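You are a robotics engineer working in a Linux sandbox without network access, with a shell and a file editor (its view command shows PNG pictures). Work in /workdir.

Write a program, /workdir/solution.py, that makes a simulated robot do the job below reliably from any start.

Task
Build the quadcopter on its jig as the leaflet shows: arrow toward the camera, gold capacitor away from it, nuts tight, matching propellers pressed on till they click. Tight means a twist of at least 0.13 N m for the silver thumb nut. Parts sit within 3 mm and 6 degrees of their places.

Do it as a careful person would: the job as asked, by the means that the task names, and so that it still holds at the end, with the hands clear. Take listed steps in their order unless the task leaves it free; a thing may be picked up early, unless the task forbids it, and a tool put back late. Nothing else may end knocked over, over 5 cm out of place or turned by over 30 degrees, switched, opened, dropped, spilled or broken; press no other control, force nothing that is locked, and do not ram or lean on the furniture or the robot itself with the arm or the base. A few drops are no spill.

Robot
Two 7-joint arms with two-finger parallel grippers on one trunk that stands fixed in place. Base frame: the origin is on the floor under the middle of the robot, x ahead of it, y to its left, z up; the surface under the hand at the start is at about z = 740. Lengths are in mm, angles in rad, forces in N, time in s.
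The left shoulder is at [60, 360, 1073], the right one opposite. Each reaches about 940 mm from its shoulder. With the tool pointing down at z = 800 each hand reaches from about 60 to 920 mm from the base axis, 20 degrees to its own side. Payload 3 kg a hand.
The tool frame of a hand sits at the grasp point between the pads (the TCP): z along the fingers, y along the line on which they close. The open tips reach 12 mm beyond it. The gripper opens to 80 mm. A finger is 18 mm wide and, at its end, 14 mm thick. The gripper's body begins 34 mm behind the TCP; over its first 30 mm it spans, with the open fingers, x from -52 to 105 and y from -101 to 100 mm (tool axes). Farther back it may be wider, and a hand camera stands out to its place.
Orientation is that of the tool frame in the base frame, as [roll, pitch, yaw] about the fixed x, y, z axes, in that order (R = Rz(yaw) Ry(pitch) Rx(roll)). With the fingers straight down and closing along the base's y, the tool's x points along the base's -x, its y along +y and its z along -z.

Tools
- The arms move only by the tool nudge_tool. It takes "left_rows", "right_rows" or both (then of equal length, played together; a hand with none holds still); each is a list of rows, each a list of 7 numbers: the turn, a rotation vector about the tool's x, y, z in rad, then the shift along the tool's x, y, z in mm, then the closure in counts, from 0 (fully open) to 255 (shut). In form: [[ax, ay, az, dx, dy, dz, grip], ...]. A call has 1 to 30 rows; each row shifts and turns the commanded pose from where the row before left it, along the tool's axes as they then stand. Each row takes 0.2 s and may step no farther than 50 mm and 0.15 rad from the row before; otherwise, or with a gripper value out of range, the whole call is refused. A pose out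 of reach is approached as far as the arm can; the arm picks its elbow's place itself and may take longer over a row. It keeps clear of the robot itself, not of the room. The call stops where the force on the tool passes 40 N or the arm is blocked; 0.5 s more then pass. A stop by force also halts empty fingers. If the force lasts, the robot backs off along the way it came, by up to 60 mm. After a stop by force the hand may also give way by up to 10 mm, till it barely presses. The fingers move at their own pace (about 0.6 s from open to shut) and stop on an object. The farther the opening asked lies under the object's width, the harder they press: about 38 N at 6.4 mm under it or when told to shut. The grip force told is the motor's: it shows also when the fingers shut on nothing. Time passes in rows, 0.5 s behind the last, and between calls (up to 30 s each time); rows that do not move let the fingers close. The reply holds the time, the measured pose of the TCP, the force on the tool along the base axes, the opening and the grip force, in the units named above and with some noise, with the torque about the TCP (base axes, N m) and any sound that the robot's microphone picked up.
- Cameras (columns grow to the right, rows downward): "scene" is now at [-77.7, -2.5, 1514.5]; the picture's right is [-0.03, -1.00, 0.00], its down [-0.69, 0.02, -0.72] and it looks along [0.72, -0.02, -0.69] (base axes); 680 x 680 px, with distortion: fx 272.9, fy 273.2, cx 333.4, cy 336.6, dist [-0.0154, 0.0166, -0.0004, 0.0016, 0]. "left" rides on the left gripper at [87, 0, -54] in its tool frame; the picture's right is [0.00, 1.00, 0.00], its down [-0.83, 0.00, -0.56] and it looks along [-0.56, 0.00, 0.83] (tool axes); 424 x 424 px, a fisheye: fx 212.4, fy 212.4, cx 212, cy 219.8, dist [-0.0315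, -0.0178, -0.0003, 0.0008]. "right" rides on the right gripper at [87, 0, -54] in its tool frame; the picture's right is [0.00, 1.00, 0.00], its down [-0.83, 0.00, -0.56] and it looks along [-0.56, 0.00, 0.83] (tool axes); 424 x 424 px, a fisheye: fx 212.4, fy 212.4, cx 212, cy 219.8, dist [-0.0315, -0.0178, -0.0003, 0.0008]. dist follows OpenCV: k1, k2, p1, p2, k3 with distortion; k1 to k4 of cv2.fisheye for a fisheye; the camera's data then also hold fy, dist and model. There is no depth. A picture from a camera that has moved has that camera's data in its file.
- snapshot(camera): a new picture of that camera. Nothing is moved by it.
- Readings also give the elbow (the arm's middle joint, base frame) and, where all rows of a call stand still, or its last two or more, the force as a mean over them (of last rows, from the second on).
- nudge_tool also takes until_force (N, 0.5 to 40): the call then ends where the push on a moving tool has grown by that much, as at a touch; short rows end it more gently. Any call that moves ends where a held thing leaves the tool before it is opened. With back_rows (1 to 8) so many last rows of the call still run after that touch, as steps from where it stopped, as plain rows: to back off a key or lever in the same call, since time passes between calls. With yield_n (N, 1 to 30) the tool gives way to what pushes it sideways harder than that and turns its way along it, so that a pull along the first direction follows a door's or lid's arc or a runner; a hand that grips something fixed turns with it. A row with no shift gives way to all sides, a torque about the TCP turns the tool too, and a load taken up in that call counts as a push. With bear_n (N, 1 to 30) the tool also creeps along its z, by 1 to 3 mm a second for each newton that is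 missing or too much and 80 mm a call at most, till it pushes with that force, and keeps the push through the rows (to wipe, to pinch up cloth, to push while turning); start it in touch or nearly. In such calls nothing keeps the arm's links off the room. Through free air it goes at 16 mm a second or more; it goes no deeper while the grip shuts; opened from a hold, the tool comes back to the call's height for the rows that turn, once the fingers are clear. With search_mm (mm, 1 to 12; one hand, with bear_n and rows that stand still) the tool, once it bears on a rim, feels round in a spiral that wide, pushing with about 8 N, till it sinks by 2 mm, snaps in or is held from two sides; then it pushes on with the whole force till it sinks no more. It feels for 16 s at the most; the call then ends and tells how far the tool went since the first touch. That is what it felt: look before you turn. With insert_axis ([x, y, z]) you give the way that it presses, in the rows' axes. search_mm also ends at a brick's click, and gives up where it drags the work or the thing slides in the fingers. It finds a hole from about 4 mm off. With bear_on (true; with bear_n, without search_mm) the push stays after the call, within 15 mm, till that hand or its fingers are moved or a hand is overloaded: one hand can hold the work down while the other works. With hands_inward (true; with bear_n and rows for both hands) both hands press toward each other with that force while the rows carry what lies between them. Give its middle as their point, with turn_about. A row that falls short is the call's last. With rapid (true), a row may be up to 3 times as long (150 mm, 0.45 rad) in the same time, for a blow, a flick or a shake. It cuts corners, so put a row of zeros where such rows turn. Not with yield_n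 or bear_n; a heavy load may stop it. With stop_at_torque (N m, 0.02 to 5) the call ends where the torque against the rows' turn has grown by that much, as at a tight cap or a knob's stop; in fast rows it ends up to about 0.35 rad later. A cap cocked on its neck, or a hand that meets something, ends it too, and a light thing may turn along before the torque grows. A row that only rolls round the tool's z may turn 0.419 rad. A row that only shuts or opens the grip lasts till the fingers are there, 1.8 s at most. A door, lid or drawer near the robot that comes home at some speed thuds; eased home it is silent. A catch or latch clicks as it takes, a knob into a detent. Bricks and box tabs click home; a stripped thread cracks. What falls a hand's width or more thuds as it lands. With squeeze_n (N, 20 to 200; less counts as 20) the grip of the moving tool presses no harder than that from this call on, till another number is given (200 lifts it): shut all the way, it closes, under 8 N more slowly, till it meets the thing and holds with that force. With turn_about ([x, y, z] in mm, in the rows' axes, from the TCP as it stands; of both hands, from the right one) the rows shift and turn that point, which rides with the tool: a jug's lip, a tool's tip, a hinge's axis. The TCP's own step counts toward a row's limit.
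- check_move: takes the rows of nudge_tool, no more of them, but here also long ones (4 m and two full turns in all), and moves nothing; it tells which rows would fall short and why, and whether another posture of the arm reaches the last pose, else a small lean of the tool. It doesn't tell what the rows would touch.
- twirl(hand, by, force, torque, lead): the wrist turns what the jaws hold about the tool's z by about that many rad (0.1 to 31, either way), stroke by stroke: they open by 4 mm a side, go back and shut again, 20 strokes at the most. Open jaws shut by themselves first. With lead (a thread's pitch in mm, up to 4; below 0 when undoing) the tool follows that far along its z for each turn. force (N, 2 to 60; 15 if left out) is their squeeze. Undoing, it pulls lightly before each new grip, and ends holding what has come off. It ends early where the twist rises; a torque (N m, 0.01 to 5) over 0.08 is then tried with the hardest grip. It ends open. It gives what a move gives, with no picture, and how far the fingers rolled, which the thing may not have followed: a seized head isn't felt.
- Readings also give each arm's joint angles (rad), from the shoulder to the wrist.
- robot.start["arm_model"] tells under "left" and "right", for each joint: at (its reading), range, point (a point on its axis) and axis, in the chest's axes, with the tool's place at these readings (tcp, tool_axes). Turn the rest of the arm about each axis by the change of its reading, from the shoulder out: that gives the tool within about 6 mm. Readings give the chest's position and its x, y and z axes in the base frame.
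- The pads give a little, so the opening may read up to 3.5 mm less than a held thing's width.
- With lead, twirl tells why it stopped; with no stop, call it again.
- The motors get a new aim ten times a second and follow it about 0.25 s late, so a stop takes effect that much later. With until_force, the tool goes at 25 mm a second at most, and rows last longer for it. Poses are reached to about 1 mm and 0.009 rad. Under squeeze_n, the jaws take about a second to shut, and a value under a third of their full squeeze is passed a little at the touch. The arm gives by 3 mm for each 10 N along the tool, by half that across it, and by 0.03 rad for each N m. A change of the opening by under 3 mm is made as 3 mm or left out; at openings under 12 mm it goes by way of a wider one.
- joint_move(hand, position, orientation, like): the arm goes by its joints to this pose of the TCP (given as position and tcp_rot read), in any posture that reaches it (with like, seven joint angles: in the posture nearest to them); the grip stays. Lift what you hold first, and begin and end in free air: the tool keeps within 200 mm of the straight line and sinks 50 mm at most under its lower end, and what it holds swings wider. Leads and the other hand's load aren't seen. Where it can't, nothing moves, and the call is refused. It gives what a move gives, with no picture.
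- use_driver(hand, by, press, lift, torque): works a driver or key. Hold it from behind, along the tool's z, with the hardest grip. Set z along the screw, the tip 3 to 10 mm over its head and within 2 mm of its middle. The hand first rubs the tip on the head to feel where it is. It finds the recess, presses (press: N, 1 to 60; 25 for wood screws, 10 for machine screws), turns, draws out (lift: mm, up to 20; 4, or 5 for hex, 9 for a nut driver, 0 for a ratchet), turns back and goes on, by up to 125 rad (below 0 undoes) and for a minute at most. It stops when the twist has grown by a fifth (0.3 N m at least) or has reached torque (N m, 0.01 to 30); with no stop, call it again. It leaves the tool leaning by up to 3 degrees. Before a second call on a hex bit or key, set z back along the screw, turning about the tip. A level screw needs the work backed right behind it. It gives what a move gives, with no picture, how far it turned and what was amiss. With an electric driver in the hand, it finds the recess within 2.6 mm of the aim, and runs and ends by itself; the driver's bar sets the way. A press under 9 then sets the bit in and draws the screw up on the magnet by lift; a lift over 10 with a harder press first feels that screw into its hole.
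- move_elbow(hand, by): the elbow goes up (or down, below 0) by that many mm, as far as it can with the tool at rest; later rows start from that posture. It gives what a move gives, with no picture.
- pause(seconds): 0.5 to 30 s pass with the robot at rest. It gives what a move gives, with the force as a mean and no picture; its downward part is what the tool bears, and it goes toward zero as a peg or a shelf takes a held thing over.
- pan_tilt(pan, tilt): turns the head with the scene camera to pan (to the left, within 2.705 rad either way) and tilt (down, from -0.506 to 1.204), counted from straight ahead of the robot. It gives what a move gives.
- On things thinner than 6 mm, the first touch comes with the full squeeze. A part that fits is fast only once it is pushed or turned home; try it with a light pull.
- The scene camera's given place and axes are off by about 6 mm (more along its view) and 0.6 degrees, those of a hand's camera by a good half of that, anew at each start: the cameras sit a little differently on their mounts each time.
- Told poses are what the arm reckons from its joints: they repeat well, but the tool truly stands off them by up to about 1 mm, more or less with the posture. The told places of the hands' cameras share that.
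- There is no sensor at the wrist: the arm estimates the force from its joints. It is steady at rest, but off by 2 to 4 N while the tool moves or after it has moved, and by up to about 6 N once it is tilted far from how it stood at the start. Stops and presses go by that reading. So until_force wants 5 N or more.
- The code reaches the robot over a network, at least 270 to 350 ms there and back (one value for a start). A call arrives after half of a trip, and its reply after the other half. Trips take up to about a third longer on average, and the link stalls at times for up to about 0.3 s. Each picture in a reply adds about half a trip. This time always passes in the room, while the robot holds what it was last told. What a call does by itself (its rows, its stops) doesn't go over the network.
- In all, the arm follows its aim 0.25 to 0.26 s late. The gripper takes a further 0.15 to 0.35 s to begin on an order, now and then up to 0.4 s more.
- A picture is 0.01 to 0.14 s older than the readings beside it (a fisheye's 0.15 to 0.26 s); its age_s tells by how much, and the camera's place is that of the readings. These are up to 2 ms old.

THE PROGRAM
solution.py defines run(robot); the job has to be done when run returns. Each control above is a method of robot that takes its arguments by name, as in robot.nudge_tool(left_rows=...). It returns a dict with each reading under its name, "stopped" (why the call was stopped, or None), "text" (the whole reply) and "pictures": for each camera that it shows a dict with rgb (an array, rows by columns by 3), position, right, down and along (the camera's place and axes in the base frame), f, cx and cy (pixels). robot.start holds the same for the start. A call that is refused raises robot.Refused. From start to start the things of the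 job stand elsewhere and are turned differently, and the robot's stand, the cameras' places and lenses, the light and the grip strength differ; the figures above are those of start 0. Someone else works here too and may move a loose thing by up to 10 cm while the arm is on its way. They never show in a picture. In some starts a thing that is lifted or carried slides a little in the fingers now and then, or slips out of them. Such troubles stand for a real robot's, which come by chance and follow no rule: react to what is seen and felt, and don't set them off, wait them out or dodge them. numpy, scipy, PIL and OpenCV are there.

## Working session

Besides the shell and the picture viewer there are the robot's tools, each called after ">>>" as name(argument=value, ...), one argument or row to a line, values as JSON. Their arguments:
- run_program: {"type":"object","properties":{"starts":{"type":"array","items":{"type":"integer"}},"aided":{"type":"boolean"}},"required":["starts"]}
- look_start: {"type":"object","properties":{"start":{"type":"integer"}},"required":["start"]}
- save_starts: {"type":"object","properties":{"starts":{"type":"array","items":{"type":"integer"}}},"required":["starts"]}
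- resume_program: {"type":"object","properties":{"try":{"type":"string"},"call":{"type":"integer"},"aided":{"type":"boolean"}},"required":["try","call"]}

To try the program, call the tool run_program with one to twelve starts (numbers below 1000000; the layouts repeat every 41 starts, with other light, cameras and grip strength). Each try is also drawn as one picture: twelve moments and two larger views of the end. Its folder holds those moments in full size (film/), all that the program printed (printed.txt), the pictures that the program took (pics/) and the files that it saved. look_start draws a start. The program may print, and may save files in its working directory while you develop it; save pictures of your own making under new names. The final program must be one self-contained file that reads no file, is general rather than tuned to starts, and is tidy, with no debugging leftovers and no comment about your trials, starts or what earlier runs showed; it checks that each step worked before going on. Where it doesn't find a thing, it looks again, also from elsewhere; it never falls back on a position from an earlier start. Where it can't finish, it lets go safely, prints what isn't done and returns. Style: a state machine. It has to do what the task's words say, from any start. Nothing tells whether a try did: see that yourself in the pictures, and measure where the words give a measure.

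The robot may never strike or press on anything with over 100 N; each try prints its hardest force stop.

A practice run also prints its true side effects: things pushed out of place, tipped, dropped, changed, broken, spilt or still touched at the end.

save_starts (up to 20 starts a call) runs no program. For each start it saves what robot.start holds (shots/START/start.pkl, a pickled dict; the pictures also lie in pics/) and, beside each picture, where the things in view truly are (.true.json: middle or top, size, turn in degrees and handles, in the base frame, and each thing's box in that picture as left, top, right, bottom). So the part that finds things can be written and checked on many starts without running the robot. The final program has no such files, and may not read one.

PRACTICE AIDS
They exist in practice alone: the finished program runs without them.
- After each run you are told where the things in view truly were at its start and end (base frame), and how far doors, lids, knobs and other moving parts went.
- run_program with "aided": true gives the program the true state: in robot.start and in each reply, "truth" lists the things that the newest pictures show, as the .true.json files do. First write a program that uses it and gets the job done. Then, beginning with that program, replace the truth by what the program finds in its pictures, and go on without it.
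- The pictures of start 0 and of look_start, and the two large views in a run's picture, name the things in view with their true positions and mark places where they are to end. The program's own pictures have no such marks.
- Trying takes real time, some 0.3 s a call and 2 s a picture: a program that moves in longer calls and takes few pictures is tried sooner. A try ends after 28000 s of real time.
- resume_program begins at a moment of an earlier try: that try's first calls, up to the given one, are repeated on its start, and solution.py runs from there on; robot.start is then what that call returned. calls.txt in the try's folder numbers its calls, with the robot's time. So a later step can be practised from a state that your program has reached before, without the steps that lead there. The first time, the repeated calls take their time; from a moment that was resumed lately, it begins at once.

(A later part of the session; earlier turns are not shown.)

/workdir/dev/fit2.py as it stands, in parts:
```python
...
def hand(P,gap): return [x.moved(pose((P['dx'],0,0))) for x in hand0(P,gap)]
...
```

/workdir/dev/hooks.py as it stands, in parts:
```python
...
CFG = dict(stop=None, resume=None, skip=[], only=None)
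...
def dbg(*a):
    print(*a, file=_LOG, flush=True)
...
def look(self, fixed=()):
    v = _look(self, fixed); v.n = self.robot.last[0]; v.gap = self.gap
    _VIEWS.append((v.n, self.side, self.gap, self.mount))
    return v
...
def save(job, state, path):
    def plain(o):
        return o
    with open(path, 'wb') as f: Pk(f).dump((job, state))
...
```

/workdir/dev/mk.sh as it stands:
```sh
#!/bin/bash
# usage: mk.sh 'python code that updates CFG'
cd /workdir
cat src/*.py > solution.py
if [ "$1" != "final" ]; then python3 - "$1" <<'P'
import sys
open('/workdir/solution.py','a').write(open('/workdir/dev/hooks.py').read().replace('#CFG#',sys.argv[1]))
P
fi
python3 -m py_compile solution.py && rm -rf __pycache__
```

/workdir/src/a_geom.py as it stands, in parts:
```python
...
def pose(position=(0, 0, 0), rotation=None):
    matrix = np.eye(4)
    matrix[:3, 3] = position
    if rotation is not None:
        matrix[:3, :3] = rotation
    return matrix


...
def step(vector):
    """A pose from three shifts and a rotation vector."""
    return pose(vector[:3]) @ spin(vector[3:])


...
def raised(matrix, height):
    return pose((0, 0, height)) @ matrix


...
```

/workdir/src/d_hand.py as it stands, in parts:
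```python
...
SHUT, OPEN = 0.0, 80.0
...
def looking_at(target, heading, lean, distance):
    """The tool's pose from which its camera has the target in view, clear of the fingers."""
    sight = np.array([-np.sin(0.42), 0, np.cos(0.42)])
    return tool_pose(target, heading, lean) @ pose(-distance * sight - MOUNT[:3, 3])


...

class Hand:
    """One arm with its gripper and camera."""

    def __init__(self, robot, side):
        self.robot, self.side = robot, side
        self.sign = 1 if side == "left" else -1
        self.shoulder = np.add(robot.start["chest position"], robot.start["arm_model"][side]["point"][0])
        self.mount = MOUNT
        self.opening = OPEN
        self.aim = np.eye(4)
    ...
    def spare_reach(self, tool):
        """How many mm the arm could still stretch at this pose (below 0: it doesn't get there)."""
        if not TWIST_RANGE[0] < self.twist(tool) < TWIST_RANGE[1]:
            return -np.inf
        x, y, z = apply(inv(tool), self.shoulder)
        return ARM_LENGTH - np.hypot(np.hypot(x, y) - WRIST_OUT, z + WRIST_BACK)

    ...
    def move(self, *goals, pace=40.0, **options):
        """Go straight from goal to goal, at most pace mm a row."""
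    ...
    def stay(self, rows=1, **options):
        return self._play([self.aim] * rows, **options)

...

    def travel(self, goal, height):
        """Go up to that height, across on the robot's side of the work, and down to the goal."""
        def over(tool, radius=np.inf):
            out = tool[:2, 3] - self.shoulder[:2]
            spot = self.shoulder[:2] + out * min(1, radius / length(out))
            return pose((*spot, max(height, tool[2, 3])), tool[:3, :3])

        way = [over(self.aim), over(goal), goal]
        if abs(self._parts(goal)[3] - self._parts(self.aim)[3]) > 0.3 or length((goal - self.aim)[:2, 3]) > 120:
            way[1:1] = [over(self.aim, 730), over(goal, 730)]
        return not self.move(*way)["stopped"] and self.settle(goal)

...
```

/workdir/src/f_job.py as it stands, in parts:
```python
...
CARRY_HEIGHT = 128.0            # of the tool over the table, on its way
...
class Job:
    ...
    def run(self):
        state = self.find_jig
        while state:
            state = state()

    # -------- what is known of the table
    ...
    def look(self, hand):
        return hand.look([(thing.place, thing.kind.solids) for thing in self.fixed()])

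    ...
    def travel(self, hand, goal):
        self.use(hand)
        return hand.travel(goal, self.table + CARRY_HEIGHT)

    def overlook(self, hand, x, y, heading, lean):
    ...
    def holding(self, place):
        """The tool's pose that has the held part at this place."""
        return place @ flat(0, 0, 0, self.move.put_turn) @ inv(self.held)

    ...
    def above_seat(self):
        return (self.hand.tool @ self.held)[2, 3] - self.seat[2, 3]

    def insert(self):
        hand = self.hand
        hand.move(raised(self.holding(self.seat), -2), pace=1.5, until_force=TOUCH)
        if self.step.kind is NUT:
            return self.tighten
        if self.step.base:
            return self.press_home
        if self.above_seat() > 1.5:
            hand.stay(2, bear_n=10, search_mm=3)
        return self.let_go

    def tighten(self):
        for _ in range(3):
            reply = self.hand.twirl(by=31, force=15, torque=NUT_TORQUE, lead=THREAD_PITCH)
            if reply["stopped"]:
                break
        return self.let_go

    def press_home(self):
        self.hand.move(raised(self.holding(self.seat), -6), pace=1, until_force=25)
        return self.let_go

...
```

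```bash
cd /workdir; for s in 1 5; do echo == $s; grep -E "agreed 0\.[0-5]|left the tool|search_mm|\] search|STOP|set_down" runs/011_start$s/log.txt | cut -c1-200; grep -E "plan " runs/011_start$s/log.txt | awk '{printf "%s ", $2 substr($0,index($0,"cost")+4,10)}'; echo; done; grep -B1 -A3 "insert" runs/011_start5/log.txt | grep -E "insert|stopped|part vs" | sed -e "s/{'stopped': 'stopped in row \([0-9]*\)[^}]*the c'/STOP\1/" | grep -B1 -A1 STOP | cut -c1-160 | head -60
```

```text
== 1
   refine ['speed controller'] [163] d [-0.15 -0.04 -0.08 -0.08 -0.21 -0.2 ] at [749.56   0.15 795.8   -0.3 ] agreed 0.57
   refine ['speed controller'] [171] d [-0.41  0.18  0.44  0.   -0.02  0.28] at [749.27  -0.25 768.95   0.41] agreed 0.56
   refine ['red sleeve'] [231] d [ 0.02  0.47 -0.74 -0.41  0.03  0.02] at [781.21 -32.   768.58   0.11] agreed 0.59
   refine ['red sleeve'] [251] d [-0.01  0.04  0.28  0.08  0.01  0.01] at [717.1  -32.32 768.77   0.08] agreed 0.38
   refine ['red sleeve'] [272] d [-0.02  0.1   0.31 -0.11 -0.   -0.01] at [717.28  31.81 769.13   0.08] agreed 0.55
   refine ['green motor arm'] [417] d [-0.35 -0.68 -0.04  0.   -0.01 -0.01] at [838.88  87.06 762.68  45.04] agreed 0.39
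[435] set_down far right propeller (2254s)
   refine ['orange motor arm'] [464] d [-0.27  1.14  0.04 -0.01 -0.01  0.01] at [838.88 -87.45 762.68 -44.82] agreed 0.52
[470] search near right propeller (2315s)
left 8.1  twis right 8.8  twis left 2.5  twis left 2.5  twis right 3.6  twis right 7.9  twis right 4.7  twis right 3.2  twis right 1.6  twis right 2.0  twis right 3.3  twis left 5.9  twis right 3.6  twis right 1.6  twis right 0.9  twis right 1.6  twis right 2.0  twis left 9.2  twis left 10.5 rest right 8.0  twis right 8.0  twis left 6.4  twis left 4.9  twis 
== 5
[77] set_down far right motor arm (110s)
[177] search flight controller (274s)
   refine ['red sleeve'] [284] d [ 0.06 -0.29  0.08  0.25  0.08  0.01] at [718.55 -33.16 768.57  -0.17] agreed 0.57
   #322 t612.8 nudge_tool {'bear_n': 10, 'search_mm': 3} -> p[749.9, -1.2, 815.7] F[-1.4, 1.7, -0.3] M[0.18, -0.18, -0.17] g22.0 {'stopped': 'stopped in row 2 (right hand): it sank and bears again, or
[335] set_down far left nut (617s)
   refine ['green motor arm'] [460] d [-0.13 -1.    0.41  0.    0.01  0.02] at [839.43  86.88 762.19  44.99] agreed 0.30
[476] set_down far right propeller (2370s)
[531] search near left propeller (2506s)
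[568] search near left propeller (2552s)
[601] search near left propeller (2594s)
[632] search near left propeller (2636s)
[662] search near left propeller (2678s)
[695] search near left propeller (2717s)
left 8.3  twis left 11.2 rest right 8.5  twis left 2.4  twis left 2.9  twis right 3.5  twis right 3.5  twis right 7.8  twis right 4.8  twis right 3.2  twis right 1.5  twis right 2.1  twis right 3.0  twis right 5.7 rest  left 3.3  twis right 3.7  twis right 1.6  twis right 2.1  twis left 9.2  twis left 15.2 rest right 8.1  twis left 2.6  twis left 2.6  twis 
[320] insert top plate (580s)
   #321 t608.9 nudge_tool {'until_force': 7.0} -> p[751.5, -0.2, 830.6] F[-2.3, -2.0, -0.2] M[0.34, -0.32, -0.29] g22.0 STOP7}
   #322 t612.8 nudge_tool {'bear_n': 10, 'search_mm': 3} -> p[749.9, -1.2, 815.7] F[-1.4, 1.7, -0.3] M[0.18, -0.18, -0.17] g22.0 {'stopped': 'stopped in row 2 (
--
[362] insert far left nut (664s)
   #363 t682.8 nudge_tool {'until_force': 7.0} -> p[781.5, 31.6, 821.9] F[0.9, -0.1, 1.3] M[-0.02, 0.29, 0.18] g17.8 STOP12}
   part vs seat [ 0.64 -0.14  3.31  0.13  0.09 -0.33]
--
[390] insert far right nut (1125s)
   #391 t903.1 nudge_tool {'until_force': 7.0} -> p[782.1, -33.0, 822.2] F[-3.7, -0.5, -0.8] M[0.3, -0.47, -0.07] g18.2 STOP12}
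   part vs seat [-0.14 -0.14  3.15 -0.01 -0.28  0.21]
--
[413] insert near right nut (1511s)
   #414 t1102.2 nudge_tool {'until_force': 7.0} -> p[718.8, -32.5, 823.0] F[-0.2, 1.4, -1.3] M[-0.17, -0.12, 0.01] g18.2 STOP12}
   part vs seat [ 0.43  0.14  3.58  0.14 -0.15  0.08]
--
[436] insert near left nut (1858s)
   #437 t1297.7 nudge_tool {'until_force': 7.0} -> p[718.7, 32.0, 824.2] F[-1.1, 1.2, -0.3] M[0.01, -0.01, 0.08] g18.2 STOP12}
   part vs seat [0.03 0.34 4.21 0.11 0.13 0.18]
--
[461] insert far left propeller (2333s)
   #462 t1523.9 nudge_tool {'until_force': 7.0} -> p[837.3, 85.4, 812.4] F[0.8, -1.6, 2.2] M[0.04, 0.37, 0.19] g16.1 STOP9}
   part vs seat [-0.32 -0.6   9.   -0.28 -0.02  0.  ]
--
[526] insert near right propeller (2472s)
   #527 t1641.8 nudge_tool {'until_force': 7.0} -> p[661.9, -88.7, 802.5] F[2.6, 0.9, 0.6] M[-0.12, 0.38, -0.01] g16.4 STOP11}
   part vs seat [-0.71 -0.69  2.25  0.09 -0.   -0.13]
```

View /workdir/runs/011_start1/film.png

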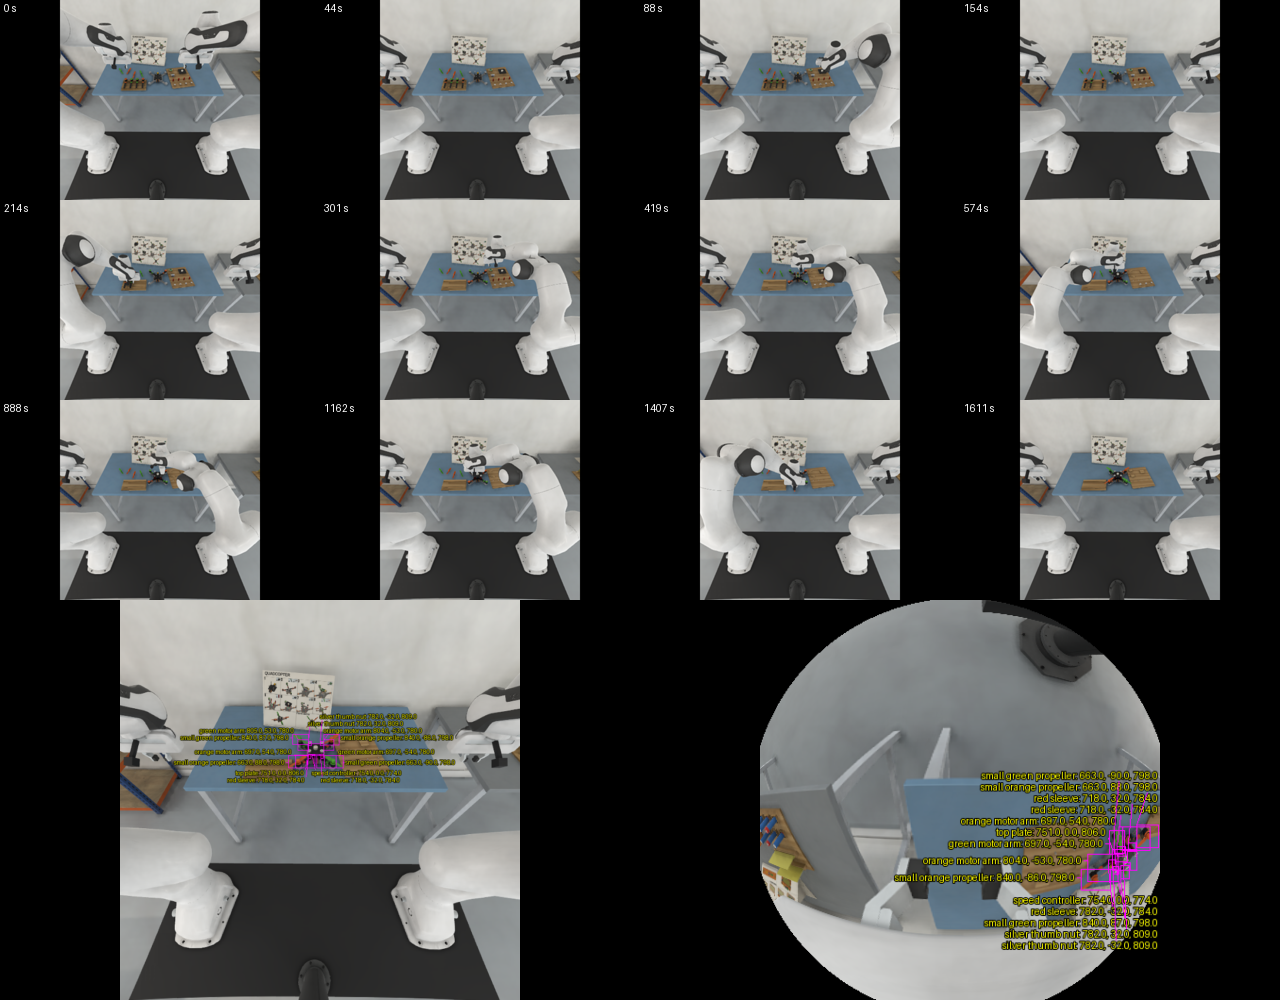

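```bash
cd /workdir; cp -r src dev/old/src_v1; python3 - <<'E'
p='src/d_hand.py'; s=open(p).read()
s=s.replace('''class Hand:
''','''class Dropped(Exception):
    """The part has slipped out of the fingers."""


class Hand:
''')
s=s.replace('''            if reply["stopped"]:
                break
        return reply
''','''            if "left the tool" in (reply["stopped"] or ""):
                raise Dropped
            if reply["stopped"]:
                break
        return reply
''')
s=s.replace("def travel(self, goal, height):","def travel(self, goal, height, pace=40.0):").replace("return not self.move(*way)[","return not self.move(*way, pace=pace)[")
open(p,'w').write(s)
p='src/f_job.py'; s=open(p).read()
s=s.replace('''        return hand.travel(goal, self.table + CARRY_HEIGHT)
''','''        if self.held is None:
            return hand.travel(goal, self.table + CARRY_HEIGHT)
        return hand.travel(goal, self.table + 86 - (pose(rotation=goal[:3, :3]) @ self.held)[2, 3], pace=25)
''')
s=s.replace('''        self.hand.move(raised(self.holding(self.seat), -6), pace=1, until_force=25)
''','''        if self.above_seat() > 4:
            self.hand.stay(2, bear_n=8, search_mm=3, insert_axis=[float(v) for v in -self.hand.tool[2, :3]])
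        for k in range(4):
            r = self.hand.move(raised(self.hand.aim, -3.5), pace=1, until_force=38)
            if 'click' in r['text'] or r['stopped']:
                break
''')
s=s.replace("hand.stay(2, bear_n=10, search_mm=3)","hand.stay(2, bear_n=10, search_mm=3, insert_axis=[float(v) for v in -hand.tool[2, :3]])")
open(p,'w').write(s)
p='dev/hooks.py'; s=open(p).read()
s=s.replace("""            state = state()
""","""            try:
                if name == 'tighten' and CFG.get('notwirl'): state = job.let_go; continue
                state = state()
                if state and state.__name__ in ('search', 'finish') and job.tries >= 1 and job.step: job.steps.remove(job.step); state = job.next_step
            except Dropped:
                h = job.hand; at = h.tool[:3, 3].copy(); job.held = None; h.opening = OPEN
                dbg('   DROPPED', job.step.name, name, at); print('drop', job.step.name, name, at.round())
                h.move(raised(h.aim, 40))
                for dx, dy, hd, ln, d in [(0, 0, 0, 0, 255), (0, 0, 0, 0.45, 200), (0, 0, -1.2, 0, 200), (0, 0, 0.8, 0.1, 200), (0, 0, 0, 0.1, 165)]:
                    g = looking_at((at[0], at[1], job.table + 15), hd * h.sign, ln, d)
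                    if h.spare_reach(g) > 0: job.travel(h, g); job.look(h)
                save(job, name, f'states/{spy.n}_dropped.pkl')
                job.steps = [s for s in job.steps if s is not job.step and s.base is not job.step]; state = job.next_step
""")
s=s.replace("_VIEWS.append((v.n, self.side, self.gap, self.mount))","_VIEWS.append((v.n, self.side, self.gap, self.mount, self.robot.truth))")
open(p,'w').write(s)
E
dev/mk.sh "CFG.update(notwirl=True)"
```

```text
(no output)
```

>>> run_program(
  starts=[8,0,2,3,4,6],
  aided=true,
)

```text
start 8: the program ran to its end; ended at 1033 s after 527 calls; force stops 0; side effects: none; picture: runs/012_start8/film.png
truly, at the start (base frame, mm): orange motor arm middle [662.0, 367.0, 778.0], turned -10.0 degrees; green motor arm middle [651.0, 308.0, 778.0], turned -10.0 degrees; orange motor arm middle [631.0, 190.0, 778.0], turned -10.0 degrees; green motor arm middle [641.0, 249.0, 778.0], turned -10.0 degrees; speed controller middle [757.0, -272.0, 763.0], turned -96.0 degrees; flight controller middle [842.0, -280.0, 763.0], turned -96.0 degrees; top plate middle [790.0, -401.0, 765.0], turned -96.0 degrees; red sleeve middle [675.0, -249.0, 763.0], turned -96.0 degrees; red sleeve middle [669.0, -308.0, 763.0], turned -96.0 degrees; red sleeve middle [663.0, -368.0, 763.0], turned -96.0 degrees; red sleeve middle [657.0, -428.0, 763.0], turned -96.0 degrees; small orange propeller middle [863.0, 323.0, 750.0], turned 2.0 degrees; small green propeller middle [844.0, 361.0, 750.0], turned 0.0 degrees; small orange propeller middle [873.0, 264.0, 750.0], turned 0.0 degrees; small green propeller middle [829.0, 195.0, 750.0], turned 7.0 degrees; silver thumb nut middle [610.0, -242.0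, 755.0], turned 174.0 degrees
truly, at the end (base frame, mm): orange motor arm middle [698.0, 54.0, 779.0], turned 134.0 degrees; green motor arm middle [697.0, -55.0, 779.0], turned -133.0 degrees; orange motor arm middle [805.0, -53.0, 779.0], turned -43.0 degrees; green motor arm middle [805.0, 53.0, 779.0], turned 43.0 degrees; speed controller middle [755.0, -1.0, 774.0], turned -90.0 degrees; flight controller middle [751.0, -1.0, 783.0], turned -90.0 degrees; top plate middle [751.0, 0.0, 806.0], turned -90.0 degrees; red sleeve middle [783.0, -32.0, 784.0], turned -96.0 degrees; red sleeve middle [718.0, -33.0, 784.0], turned -80.0 degrees; red sleeve middle [719.0, 32.0, 784.0], turned -96.0 degrees; small orange propeller middle [664.0, 89.0, 797.0], turned -45.0 degrees; small green propeller middle [664.0, -91.0, 797.0], turned 46.0 degrees; small orange propeller middle [841.0, -87.0, 798.0], turned -46.0 degrees; small green propeller middle [841.0, 86.0, 798.0], turned 46.0 degrees; silver thumb nut middle [782.0, 32.0, 814.0], turned -167.0 degrees; silver thumb nut middle [782.0, -32.0, 814.0], turned 174.0 degrees
The quadcopter is built.

start 0: the program ran to its end; ended at 904 s after 474 calls; force stops 0; side effects: none; picture: runs/012_start0/film.png
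truly, at the start (base frame, mm): orange motor arm middle [670.0, 366.0, 778.0], turned -5.0 degrees; green motor arm middle [665.0, 306.0, 778.0], turned -5.0 degrees; orange motor arm middle [655.0, 187.0, 778.0], turned -5.0 degrees; green motor arm middle [660.0, 247.0, 778.0], turned -5.0 degrees; speed controller middle [828.0, -231.0, 763.0], turned -98.0 degrees; flight controller middle [913.0, -244.0, 763.0], turned -98.0 degrees; top plate middle [855.0, -362.0, 765.0], turned -98.0 degrees; red sleeve middle [747.0, -204.0, 763.0], turned -98.0 degrees; red sleeve middle [738.0, -263.0, 763.0], turned -98.0 degrees; red sleeve middle [729.0, -323.0, 763.0], turned -98.0 degrees; red sleeve middle [720.0, -382.0, 763.0], turned -98.0 degrees; small orange propeller middle [893.0, 338.0, 750.0], turned 6.0 degrees; small green propeller middle [807.0, 455.0, 750.0], turned 6.0 degrees; small orange propeller middle [840.0, 158.0, 750.0], turned 24.0 degrees; small green propeller middle [837.0, 268.0, 750.0], turned 16.0 degrees; silver thumb nut middle [682.0, -194.0, 755.0], turned 172.0 degrees
truly, at the end (base frame, mm): orange motor arm middle [697.0, 53.0, 779.0], turned 135.0 degrees; green motor arm middle [697.0, -54.0, 779.0], turned -135.0 degrees; orange motor arm middle [804.0, -54.0, 779.0], turned -45.0 degrees; green motor arm middle [805.0, 53.0, 779.0], turned 44.0 degrees; speed controller middle [755.0, -1.0, 774.0], turned -90.0 degrees; flight controller middle [751.0, -1.0, 783.0], turned -90.0 degrees; top plate middle [783.0, -337.0, 755.0], turned -98.0 degrees; red sleeve middle [783.0, 31.0, 784.0], turned -85.0 degrees; red sleeve middle [782.0, -33.0, 784.0], turned -113.0 degrees; red sleeve middle [719.0, -33.0, 784.0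], turned -85.0 degrees; red sleeve middle [718.0, 31.0, 784.0], turned -101.0 degrees; small orange propeller middle [893.0, 338.0, 750.0], turned 6.0 degrees; small green propeller middle [662.0, -89.0, 798.0], turned 45.0 degrees; small orange propeller middle [840.0, 158.0, 750.0], turned 24.0 degrees; small green propeller middle [840.0, 87.0, 798.0], turned 45.0 degrees; silver thumb nut middle [782.0, 31.0, 814.0], turned 159.0 degrees
drop top plate carry [ 776. -306.  845.]
far right propeller: no way to take the part where it lies
near left propeller: no way to take the part where it lies
The quadcopter is built.

start 2: the program ran to its end; ended at 410 s after 211 calls; force stops 0; side effects: none; picture: runs/012_start2/film.png
truly, at the start (base frame, mm): orange motor arm middle [626.0, 394.0, 778.0], turned 0.0 degrees; green motor arm middle [626.0, 334.0, 778.0], turned 0.0 degrees; orange motor arm middle [626.0, 214.0, 778.0], turned 0.0 degrees; green motor arm middle [626.0, 274.0, 778.0], turned 0.0 degrees; speed controller middle [760.0, -253.0, 763.0], turned -93.0 degrees; flight controller middle [846.0, -257.0, 763.0], turned -93.0 degrees; top plate middle [799.0, -380.0, 765.0], turned -93.0 degrees; red sleeve middle [677.0, -233.0, 763.0], turned -93.0 degrees; red sleeve middle [674.0, -293.0, 763.0], turned -93.0 degrees; red sleeve middle [670.0, -353.0, 763.0], turned -93.0 degrees; red sleeve middle [667.0, -413.0, 763.0], turned -93.0 degrees; small orange propeller middle [921.0, 327.0, 750.0], turned -7.0 degrees; small green propeller middle [847.0, 434.0, 750.0], turned -19.0 degrees; small orange propeller middle [771.0, 154.0, 750.0], turned -24.0 degrees; small green propeller middle [861.0, 250.0,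 750.0], turned 30.0 degrees; silver thumb nut middle [612.0, -230.0, 755.0], turned 177.0 degrees
truly, at the end (base frame, mm): orange motor arm middle [697.0, 53.0, 779.0], turned 135.0 degrees; green motor arm middle [697.0, -55.0, 779.0], turned -135.0 degrees; orange motor arm middle [804.0, -54.0, 779.0], turned -45.0 degrees; green motor arm middle [804.0, 54.0, 779.0], turned 45.0 degrees; speed controller middle [760.0, -253.0, 763.0], turned -93.0 degrees; flight controller middle [846.0, -257.0, 763.0], turned -93.0 degrees; top plate middle [799.0, -380.0, 765.0], turned -93.0 degrees; red sleeve middle [677.0, -233.0, 763.0], turned -93.0 degrees; red sleeve middle [674.0, -293.0, 763.0], turned -93.0 degrees; red sleeve middle [670.0, -353.0, 763.0], turned -93.0 degrees; red sleeve middle [667.0, -413.0, 763.0], turned -93.0 degrees; small orange propeller middle [921.0, 327.0, 750.0], turned -7.0 degrees; small green propeller middle [847.0, 434.0, 750.0], turned -19.0 degrees; small orange propeller middle [771.0, 154.0, 750.0], turned -24.0 degrees; small green propeller middle [861.0, 250.0, 750.0], turned 30.0 degrees; silver thumb nut middle [612.0, -230.0, 755.0], turned 177.0 degrees
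No speed controller is to be seen.
Not done: speed controller, flight controller, far left sleeve, far right sleeve, near right sleeve, near left sleeve, top plate, far left nut, far right nut, near right nut, near left nut, far left propeller, far right propeller, near right propeller, near left propeller

start 3: the program ran to its end; ended at 1071 s after 572 calls; force stops 0; side effects: none; picture: runs/012_start3/film.png
truly, at the start (base frame, mm): orange motor arm middle [676.0, 357.0, 778.0], turned -9.0 degrees; green motor arm middle [666.0, 298.0, 778.0], turned -9.0 degrees; orange motor arm middle [648.0, 179.0, 778.0], turned -9.0 degrees; green motor arm middle [657.0, 239.0, 778.0], turned -9.0 degrees; speed controller middle [745.0, -180.0, 763.0], turned -77.0 degrees; flight controller middle [829.0, -160.0, 763.0], turned -77.0 degrees; top plate middle [818.0, -291.0, 765.0], turned -77.0 degrees; red sleeve middle [660.0, -184.0, 763.0], turned -77.0 degrees; red sleeve middle [673.0, -243.0, 763.0], turned -77.0 degrees; red sleeve middle [687.0, -301.0, 763.0], turned -77.0 degrees; red sleeve middle [701.0, -360.0, 763.0], turned -77.0 degrees; small orange propeller middle [845.0, 330.0, 750.0], turned -7.0 degrees; small green propeller middle [941.0, 386.0, 750.0], turned 1.0 degrees; small orange propeller middle [868.0, 169.0, 750.0], turned -8.0 degrees; small green propeller middle [859.0, 257.0, 750.0], turned -14.0 degrees; silver thumb nut middle [597.0, -199.0, 755.0], turned -167.0 degrees
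truly, at the end (base frame, mm): orange motor arm middle [697.0, 54.0, 779.0], turned 135.0 degrees; green motor arm middle [697.0, -54.0, 779.0], turned -135.0 degrees; orange motor arm middle [805.0, -53.0, 779.0], turned -43.0 degrees; green motor arm middle [805.0, 53.0, 779.0], turned 44.0 degrees; speed controller middle [755.0, 0.0, 774.0], turned -90.0 degrees; flight controller middle [751.0, 0.0, 783.0], turned -90.0 degrees; top plate middle [751.0, -1.0, 806.0], turned -90.0 degrees; red sleeve middle [783.0, -32.0, 784.0], turned -92.0 degrees; red sleeve middle [719.0, -32.0, 784.0], turned -62.0 degrees; red sleeve middle [719.0, 32.0, 784.0], turned -74.0 degrees; small orange propeller middle [662.0, 88.0, 797.0], turned -45.0 degrees; small green propeller middle [663.0, -89.0, 797.0], turned 45.0 degrees; small orange propeller middle [842.0, -87.0, 798.0], turned -46.0 degrees; small green propeller middle [841.0, 87.0, 798.0], turned 45.0 degrees; silver thumb nut middle [782.0, 32.0, 814.0], turned -122.0 degrees; silver thumb nut middle [782.0, -32.0, 814.0], turned 178.0 degrees
The quadcopter is built.

start 4: the program ran to its end; ended at 961 s after 542 calls; force stops 0; side effects: none; picture: runs/012_start4/film.png
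truly, at the start (base frame, mm): orange motor arm middle [650.0, 363.0, 778.0], turned -5.0 degrees; green motor arm middle [645.0, 303.0, 778.0], turned -5.0 degrees; orange motor arm middle [635.0, 183.0, 778.0], turned -5.0 degrees; green motor arm middle [640.0, 243.0, 778.0], turned -5.0 degrees; speed controller middle [820.0, -218.0, 763.0], turned -103.0 degrees; flight controller middle [904.0, -238.0, 763.0], turned -103.0 degrees; top plate middle [836.0, -351.0, 765.0], turned -103.0 degrees; red sleeve middle [742.0, -185.0, 763.0], turned -103.0 degrees; red sleeve middle [728.0, -243.0, 763.0], turned -103.0 degrees; red sleeve middle [714.0, -302.0, 763.0], turned -103.0 degrees; red sleeve middle [701.0, -360.0, 763.0], turned -103.0 degrees; small orange propeller middle [893.0, 352.0, 750.0], turned -14.0 degrees; small green propeller middle [774.0, 441.0, 750.0], turned 10.0 degrees; small orange propeller middle [838.0, 275.0, 750.0], turned -16.0 degrees; small green propeller middle [855.0, 221.0, 750.0], turned -3.0 degrees; silver thumb nut middle [678.0, -170.0, 755.0], turned 167.0 degrees
truly, at the end (base frame, mm): orange motor arm middle [698.0, 54.0, 779.0], turned 134.0 degrees; green motor arm middle [697.0, -54.0, 779.0], turned -135.0 degrees; orange motor arm middle [805.0, -54.0, 779.0], turned -44.0 degrees; green motor arm middle [805.0, 53.0, 779.0], turned 45.0 degrees; speed controller middle [755.0, -1.0, 774.0], turned -90.0 degrees; flight controller middle [751.0, -1.0, 783.0], turned -90.0 degrees; top plate middle [751.0, -1.0, 806.0], turned -90.0 degrees; red sleeve middle [783.0, -33.0, 784.0], turned -115.0 degrees; red sleeve middle [719.0, -33.0, 784.0], turned -115.0 degrees; red sleeve middle [719.0, 31.0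, 784.0], turned -113.0 degrees; small orange propeller middle [664.0, 89.0, 798.0], turned -45.0 degrees; small green propeller middle [662.0, -89.0, 797.0], turned 45.0 degrees; small orange propeller middle [840.0, -88.0, 798.0], turned -46.0 degrees; small green propeller middle [840.0, 88.0, 798.0], turned 45.0 degrees; silver thumb nut middle [782.0, 32.0, 814.0], turned -178.0 degrees; silver thumb nut middle [782.0, -32.0, 814.0], turned 152.0 degrees
The quadcopter is built.

start 6: the program ran to its end; ended at 965 s after 516 calls; force stops 1, the hardest at 40 N; side effects: none; picture: runs/012_start6/film.png
truly, at the start (base frame, mm): orange motor arm middle [633.0, 380.0, 778.0], turned 13.0 degrees; green motor arm middle [646.0, 322.0, 778.0], turned 13.0 degrees; orange motor arm middle [673.0, 205.0, 778.0], turned 13.0 degrees; green motor arm middle [660.0, 263.0, 778.0], turned 13.0 degrees; speed controller middle [794.0, -266.0, 763.0], turned -94.0 degrees; flight controller middle [879.0, -271.0, 763.0], turned -94.0 degrees; top plate middle [831.0, -394.0, 765.0], turned -94.0 degrees; red sleeve middle [711.0, -246.0, 763.0], turned -94.0 degrees; red sleeve middle [707.0, -305.0, 763.0], turned -94.0 degrees; red sleeve middle [703.0, -365.0, 763.0], turned -94.0 degrees; red sleeve middle [699.0, -425.0, 763.0], turned -94.0 degrees; small orange propeller middle [862.0, 346.0, 750.0], turned 8.0 degrees; small green propeller middle [759.0, 456.0, 750.0], turned 0.0 degrees; small orange propeller middle [859.0, 276.0, 750.0], turned -2.0 degrees; small green propeller middle [825.0, 148.0, 750.0], turned 35.0 degrees; silver thumb nut middle [646.0, -241.0, 755.0], turned 176.0 degrees
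truly, at the end (base frame, mm): orange motor arm middle [697.0, 53.0, 779.0], turned 135.0 degrees; green motor arm middle [697.0, -55.0, 779.0], turned -134.0 degrees; orange motor arm middle [805.0, -53.0, 779.0], turned -44.0 degrees; green motor arm middle [805.0, 53.0, 779.0], turned 44.0 degrees; speed controller middle [755.0, 0.0, 774.0], turned -90.0 degrees; flight controller middle [751.0, 0.0, 783.0], turned -90.0 degrees; top plate middle [751.0, 0.0, 806.0], turned -90.0 degrees; red sleeve middle [783.0, -32.0, 784.0], turned -93.0 degrees; red sleeve middle [719.0, -32.0, 784.0], turned -78.0 degrees; red sleeve middle [719.0, 32.0, 784.0], turned -94.0 degrees; small orange propeller middle [663.0, 88.0, 797.0], turned -45.0 degrees; small green propeller middle [663.0, -90.0, 797.0], turned 45.0 degrees; small orange propeller middle [841.0, -87.0, 798.0], turned -45.0 degrees; small green propeller middle [840.0, 87.0, 797.0], turned 45.0 degrees; silver thumb nut middle [782.0, 32.0, 814.0], turned -168.0 degrees; silver thumb nut middle [782.0, -32.0, 814.0], turned 176.0 degrees
The quadcopter is built.
```

```bash
cd /workdir; for d in runs/012_*; do echo == $d $(tail -1 $d/log.txt) $(stat -c %y $d/solution.py | cut -c12-19) $(stat -c %y $d/log.txt| cut -c12-19); done; for s in 8 6; do grep -A7 "] press_home" runs/012_start$s/log.txt | grep -E "press_home|#|TEXT|part vs" | sed -e "s/{'stopped': 'stopped in row \([0-9]*\)[^}]*the c'/STOP\1/" | cut -c1-220; done
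```

```text
== runs/012_start0 [471] finish (680s) 16:06:38 16:17:59
== runs/012_start2 [210] finish speed controller (268s) 16:07:03 16:11:32
== runs/012_start3 [570] finish (844s) 16:06:39 16:20:43
== runs/012_start4 [539] finish (803s) 16:07:01 16:20:25
== runs/012_start6 #516 t964.6 nudge_tool {} -> p[440.8, 540.1, 1020.7] F[1.0, 1.0, 1.3] M[-0.23, 0.08, -0.03] g30.1 {'stops so far': '1, the hardest at 40 N'} 16:06:41 16:19:56
== runs/012_start8 [526] finish (830s) 16:06:40 16:20:31
[423] press_home far left propeller (638s)
   #424 t836.8 nudge_tool {'until_force': 38} -> p[838.8, 86.1, 804.5] F[-0.9, 1.7, 8.0] M[0.13, -0.1, 0.17] g15.6 {}
   #425 t838.5 nudge_tool {'until_force': 38} -> p[839.1, 85.9, 804.3] F[-3.1, 1.4, 13.7] M[0.17, -0.07, 0.18] g15.6 {}
   #426 t840.2 nudge_tool {'until_force': 38} -> p[840.1, 85.8, 804.0] F[-5.6, 2.5, 18.5] M[0.13, -0.12, 0.15] g15.6 {}
   #427 t841.9 nudge_tool {'until_force': 38} -> p[840.5, 85.4, 803.5] F[-5.7, 3.2, 22.4] M[0.18, -0.12, 0.13] g15.6 {}
   part vs seat [ 1.38 -2.56  0.35 -0.45 -0.71 -0.21]
[465] press_home far right propeller (707s)
   #466 t920.1 nudge_tool {'until_force': 38} -> p[838.0, -85.6, 803.8] F[-1.9, -1.2, 6.4] M[-0.16, -0.1, 0.01] g15.6 {}
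   #467 t921.8 nudge_tool {'until_force': 38} -> p[838.2, -85.5, 803.7] F[-3.8, -2.3, 10.8] M[-0.19, -0.03, 0.02] g15.6 {}
   #468 t923.4 nudge_tool {'until_force': 38} -> p[839.0, -85.3, 803.4] F[-5.5, -2.0, 15.2] M[-0.17, -0.08, 0.04] g15.6 {}
   #469 t925.1 nudge_tool {'until_force': 38} -> p[839.8, -85.0, 803.0] F[-6.6, -3.6, 20.3] M[-0.13, -0.11, 0.14] g15.6 {}
   part vs seat [ 1.41  2.72 -0.18  0.56 -0.41  0.13]
[491] press_home near right propeller (756s)
   #492 t971.0 nudge_tool {'until_force': 38} -> p[661.9, -91.1, 804.6] F[-0.2, 0.4, 9.8] M[0.07, -0.14, 0.06] g15.9 {}
   #493 t972.7 nudge_tool {'until_force': 38} -> p[662.0, -91.2, 804.5] F[-1.7, 1.8, 15.1] M[0.12, -0.09, 0.06] g15.9 {}
   #494 t974.4 nudge_tool {'until_force': 38} -> p[662.6, -91.8, 804.2] F[-3.7, 3.5, 21.6] M[0.12, -0.09, 0.11] g15.9 {}
   #495 t976.1 nudge_tool {'until_force': 38} -> p[662.5, -91.8, 802.7] F[-3.7, 2.9, 23.6] M[0.12, -0.1, 0.22] g15.6 {'heard': 'snap'}
   part vs seat [-0.55 -2.25 -0.49 -0.44  0.04  0.03]
[519] press_home near left propeller (807s)
   #520 t1018.6 nudge_tool {'until_force': 38} -> p[662.4, 89.4, 803.6] F[-1.9, 1.7, 10.4] M[0.08, 0.06, 0.1] g16.1 {}
   #521 t1020.3 nudge_tool {'until_force': 38} -> p[662.6, 89.4, 803.5] F[-5.1, 3.1, 17.9] M[0.07, 0.07, 0.09] g16.1 {}
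   #522 t1022.0 nudge_tool {'until_force': 38} -> p[663.1, 89.4, 802.6] F[-6.3, 2.8, 23.5] M[0.15, 0.12, 0.07] g16.1 {}
   #523 t1023.7 nudge_tool {'until_force': 38} -> p[663.2, 89.4, 801.1] F[-9.3, 4.5, 28.3] M[0.12, 0.09, 0.13] g16.1 {'heard': 'snap'}
   part vs seat [ 0.95  1.62 -1.62  0.2  -0.45 -0.15]
[403] press_home far left propeller (597s)
   #404 t766.9 nudge_tool {'until_force': 38} -> p[836.7, 88.1, 803.1] F[-0.7, 1.9, 9.5] M[-0.15, 0.08, -0.03] g15.7 {'stops so far': '1, the hardest at 40 N'}
   #405 t768.7 nudge_tool {'until_force': 38} -> p[836.7, 87.9, 803.0] F[-3.0, 1.6, 14.2] M[-0.13, 0.09, -0.03] g15.7 {'stops so far': '1, the hardest at 40 N'}
   #406 t770.4 nudge_tool {'until_force': 38} -> p[837.1, 87.7, 802.9] F[-5.2, 2.6, 18.5] M[-0.08, 0.08, -0.03] g15.7 {'stops so far': '1, the hardest at 40 N'}
   #407 t772.0 nudge_tool {'until_force': 38} -> p[837.8, 87.2, 801.7] F[-6.0, 3.9, 22.6] M[-0.19, -0.01, 0.05] g15.7 {'heard': 'snap', 'stops so far': '1, the hardest at 40 N'}
   part vs seat [ 1.19 -2.61 -0.44 -0.86 -0.49 -0.31]
   #408 t774.5 nudge_tool {} -> p[838.0, 86.9, 801.8] F[0.1, 0.6, 0.2] M[-0.21, -0.12, 0.08] g29.7 {'stops so far': '1, the hardest at 40 N'}
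[448] press_home far right propeller (672s)
   #449 t850.7 nudge_tool {'until_force': 38} -> p[837.1, -87.3, 804.2] F[-0.6, -0.7, 7.1] M[-0.04, 0.1, -0.02] g15.7 {'stops so far': '1, the hardest at 40 N'}
   #450 t852.3 nudge_tool {'until_force': 38} -> p[837.2, -87.2, 804.2] F[-2.8, -1.6, 11.8] M[-0.06, 0.16, -0.02] g15.7 {'stops so far': '1, the hardest at 40 N'}
   #451 t854.0 nudge_tool {'until_force': 38} -> p[837.9, -87.0, 804.1] F[-3.8, -2.5, 15.8] M[-0.06, 0.21, 0.01] g15.7 {'stops so far': '1, the hardest at 40 N'}
   #452 t855.6 nudge_tool {'until_force': 38} -> p[838.4, -86.6, 804.2] F[-4.0, -3.1, 19.9] M[-0.2, 0.23, 0.03] g15.6 {'stops so far': '1, the hardest at 40 N'}
   part vs seat [ 0.76  2.33  0.42  0.39 -0.46  0.1 ]
   #453 t858.3 nudge_tool {} -> p[838.9, -86.1, 804.4] F[0.1, -0.6, -2.0] M[-0.13, 0.0, -0.11] g29.6 {'stops so far': '1, the hardest at 40 N'}
[480] press_home near right propeller (721s)
   #481 t905.0 nudge_tool {'until_force': 38} -> p[662.7, -89.3, 800.9] F[-0.4, 1.6, 13.5] M[-0.06, 0.19, 0.0] g16.1 {'stops so far': '1, the hardest at 40 N'}
   #482 t906.6 nudge_tool {'until_force': 38} -> p[663.0, -89.5, 800.8] F[-2.7, 3.4, 18.5] M[-0.02, 0.25, 0.01] g16.1 {'stops so far': '1, the hardest at 40 N'}
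   #483 t908.2 nudge_tool {'until_force': 38} -> p[663.6, -89.8, 799.7] F[-3.3, 4.9, 22.8] M[0.04, 0.23, 0.15] g16.1 {'heard': 'snap', 'stops so far': '1, the hardest at 40 N'}
   #484 t909.8 nudge_tool {'until_force': 38} -> p[663.9, -90.2, 799.6] F[-4.7, 5.9, 27.8] M[0.06, 0.23, 0.16] g16.1 {'stops so far': '1, the hardest at 40 N'}
   part vs seat [ 0.35 -2.77  0.13 -0.31 -0.29  0.18]
   #485 t912.5 nudge_tool {} -> p[664.0, -90.4, 799.6] F[1.6, 0.1, 0.5] M[-0.07, 0.07, 0.1] g30.1 {'stops so far': '1, the hardest at 40 N'}
[505] press_home near left propeller (768s)
   #506 t947.4 nudge_tool {'until_force': 38} -> p[660.9, 89.3, 802.0] F[-0.8, 2.1, 13.4] M[-0.16, 0.09, -0.01] g16.1 {'stops so far': '1, the hardest at 40 N'}
   #507 t949.0 nudge_tool {'until_force': 38} -> p[661.3, 89.2, 801.9] F[-3.5, 1.9, 20.4] M[-0.14, 0.18, -0.04] g16.1 {'stops so far': '1, the hardest at 40 N'}
   #508 t950.7 nudge_tool {'until_force': 38} -> p[661.7, 88.8, 801.5] F[-5.8, 3.0, 26.2] M[-0.13, 0.2, -0.05] g16.1 {'stops so far': '1, the hardest at 40 N'}
   #509 t952.3 nudge_tool {'until_force': 38} -> p[661.6, 88.8, 800.7] F[-9.0, 6.3, 32.8] M[-0.18, 0.33, -0.1] g16.1 {'heard': 'snap', 'stops so far': '1, the hardest at 40 N'}
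   part vs seat [ 1.26  0.21 -0.56  0.19 -0.39 -0.08]
   #510 t954.8 nudge_tool {} -> p[662.0, 89.2, 800.8] F[1.4, 0.4, 2.9] M[-0.18, 0.17, -0.11] g30.1 {'stops so far': '1, the hardest at 40 N'}
```

```bash
cd /workdir; grep -n -m1 -B8 -A6 "stops so far" runs/012_start6/log.txt | cut -c1-420; for d in runs/012_*; do echo == $d; grep -E "agreed 0\.[0-4]|left the tool|search_mm|\] search|set_down" $d/log.txt | grep -v "motor arm'\] \[[0-9]*\] d.*agreed 0.[34]" | cut -c1-170; done; grep -A22 "] survey" runs/012_start2/log.txt | tr -s ' ' | tr '\n' ';'
```

```text
62-   refine ['orange motor arm'] [68, 70] d [-1.42  0.61  3.09  0.   -0.   -0.18] at [719.49 216.21 759.89  12.82] agreed 0.85
63-[70] grasp far right motor arm (112s)
64-   #72 t153.5 nudge_tool {'until_force': 7.0} -> p[672.4, 205.4, 786.6] F[0.3, 0.7, 1.6] M[-0.22, -0.01, 0.12] g28.1 {}
65-   #73 t155.6 nudge_tool {'until_force': 7.0} -> p[672.6, 206.0, 772.7] F[0.2, -0.3, 1.4] M[0.01, -0.15, 0.25] g28.1 {}
66-   held [-0.11  0.    0.11  0.03 -0.11 -0.01] gap 14.1
67-[75] set_down far right motor arm (117s)
68-   refine ['orange motor arm'] [78] d [ 0.59 -0.16  0.45  0.1   0.2  -0.14] at [622.62  18.21 754.41  45.1 ] agreed 0.90
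69-   #79 t168.8 nudge_tool {'until_force': 7.0} -> p[588.3, -15.6, 751.4] F[-0.7, 0.7, 3.5] M[-0.08, 0.02, 0.01] g14.0 {}
70:   #80 t170.0 nudge_tool {} -> p[588.1, -15.4, 751.4] F[-0.6, 0.4, 2.3] M[-0.15, -0.11, 0.01] g28.1 {'stopped': 'stopped in row 1 (left hand): the force on the tool passed its limit at 40 N (the readings are from after the stop); the commanded pose is now the measured one', 'stops so far': '1, the hardest at 40 N', 'stopped in row 1 (left hand)': 'the force on the tool passed its limit at 40 N (the readings are fr
71-   #81 t171.7 nudge_tool {} -> p[588.5, -15.2, 793.8] F[-0.4, 1.5, 0.8] M[-0.4, -0.05, 0.01] g28.1 {'stops so far': '1, the hardest at 40 N'}
72-[81] choose_part far right motor arm (126s)
73-   plan right grip [ 43.66   0.   -14.41   0.   -12.     0.  ] cost 8.5  twist -14 spare 195
74-[81] measure_part far right motor arm (126s)
75-   #82 t177.1 nudge_tool {} -> p[441.2, 540.2, 1021.3] F[0.4, 0.4, 0.5] M[-0.14, -0.13, 0.1] g28.1 {'stops so far': '1, the hardest at 40 N'}
76-   #83 t178.1 nudge_tool {} -> p[440.3, 540.4, 1020.3] F[1.0, 0.2, 0.5] M[-0.16, -0.02, 0.18] g28.1 {'stops so far': '1, the hardest at 40 N'}
== runs/012_start0
[158] search flight controller (247s)
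   refine ['flight controller'] [201] d [-0.2  -0.03 -0.8   0.13 -0.69 -0.07] at [748.45  -0.77 794.15  -0.08] agreed 0.49
   refine ['red sleeve'] [285] d [-0.03 -0.14  0.12 -0.05 -0.01 -0.  ] at [716.94  30.94 768.32  -0.02] agreed 0.46
   #296 t591.6 nudge_tool {} -> p[776.1, -305.9, 844.6] F[0.7, 1.2, 2.2] M[-0.09, -0.01, 0.0] g0.0 {'stopped': 'stopped in row 9 (right hand): the held thing left the too
[322] set_down far left nut (459s)
[468] search near left propeller (677s)
== runs/012_start2
[159] search speed controller (217s)
== runs/012_start3
   #160 t340.6 nudge_tool {'bear_n': 10, 'search_mm': 3, 'insert_axis': [-0.0029999955000020247, -0.0005926508881604562, 0.9999953243850315]} -> p[751.9, -0.5, 782.3] F[0
   refine ['red sleeve'] [240] d [-0.    0.15  0.85 -0.02  0.03  0.01] at [719.13 -33.54 769.86  -0.07] agreed 0.33
[411] set_down far right propeller (619s)
[443] search near right propeller (678s)
[507] set_down near right propeller (733s)
== runs/012_start4
   #196 t380.6 nudge_tool {'bear_n': 10, 'search_mm': 3, 'insert_axis': [0.3504017363273645, 0.0014916779250667938, 0.9365983120184104]} -> p[741.5, -0.5, 794.5] F[13.7, 
   refine ['red sleeve'] [267] d [ 0.07 -0.23  0.85  0.29  0.07  0.  ] at [717.1  -33.35 768.65  -0.15] agreed 0.48
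[318] set_down far left nut (466s)
[450] set_down far right propeller (650s)
== runs/012_start6
[75] set_down far right motor arm (117s)
[297] set_down far left nut (427s)
[420] set_down far right propeller (633s)
== runs/012_start8
   #189 t403.6 nudge_tool {'bear_n': 10, 'search_mm': 3, 'insert_axis': [0.1395431146442365, 0.005537906176887361, 0.9902005103768438]} -> p[748.5, 1.2, 793.0] F[-6.6, 0.
   #298 t607.3 nudge_tool {'bear_n': 10, 'search_mm': 3, 'insert_axis': [-0.001999998666666933, -0.001592649731182057, 0.9999967317307428]} -> p[750.2, 1.0, 815.1] F[-2.5
[312] set_down far left nut (477s)
   refine ['thumb nut'] [337] d [-0.44  0.06 -0.68 -0.02 -0.42  0.  ] at [782.66  32.15 815.9   -0.37] agreed 0.35
   refine ['thumb nut'] [337] d [-0.58  0.01 -0.81 -0.14  0.02  0.  ] at [782.51  32.1  815.78  -0.38] agreed 0.34
   refine ['thumb nut'] [363] d [-0.13  0.07 -0.22  0.01 -0.1   0.02] at [782.7  -31.81 817.39  -0.09] agreed 0.45
   refine ['thumb nut'] [363] d [-0.43  0.03 -0.07 -0.01 -0.16 -0.01] at [782.4  -31.86 817.54  -0.11] agreed 0.40
[441] set_down far right propeller (672s)
[41] survey (59s); thumb nut [ 608.96 -286.55 748.32 0. ]; thumb nut [ 612.01 -227.15 748.32 0. ]; thumb nut [ 604.16 -344.21 748.32 0. ]; red sleeve [ 674.44 -294.37 748.32 0. ]; red sleeve [ 677.98 -234.72 748.32 0. ]; thumb nut [ 760.51 -265.67 748.32 0. ]; orange motor arm [673.77 211.94 762.32 -2. ]; top plate [ 798.53 -377.75 758.32 -8. ]; red sleeve [ 670.54 -352.51 748.32 0. ]; flight controller [ 845.61 -257.07 758.32 -4. ]; red sleeve [ 667.15 -412.26 748.32 0. ]; orange propeller [769.86 153.6 740.32 158. ]; green motor arm [675.62 274.84 762.32 2. ]; green motor arm [675.55 336.63 762.32 4. ]; green propeller [859.89 250.35 740.32 30. ]; green propeller [844.82 433.97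 740.32 161. ]; orange motor arm [673.75 393.26 762.32 0. ];[61] next_step (85s);[61] choose_part far left motor arm (85s); plan left grip [ 43.66 0. -10.61 0. -12. 0. ] cost 8.2 twist 12 spare 254;[61] measure_part far left motor arm (86s); refine ['green motor arm'] [63, 65] d [-0.68 -1.37 -1.31 -0. 0. -1.88] at [674.98 273.45 761.02 0.12] agreed 0.87;
```

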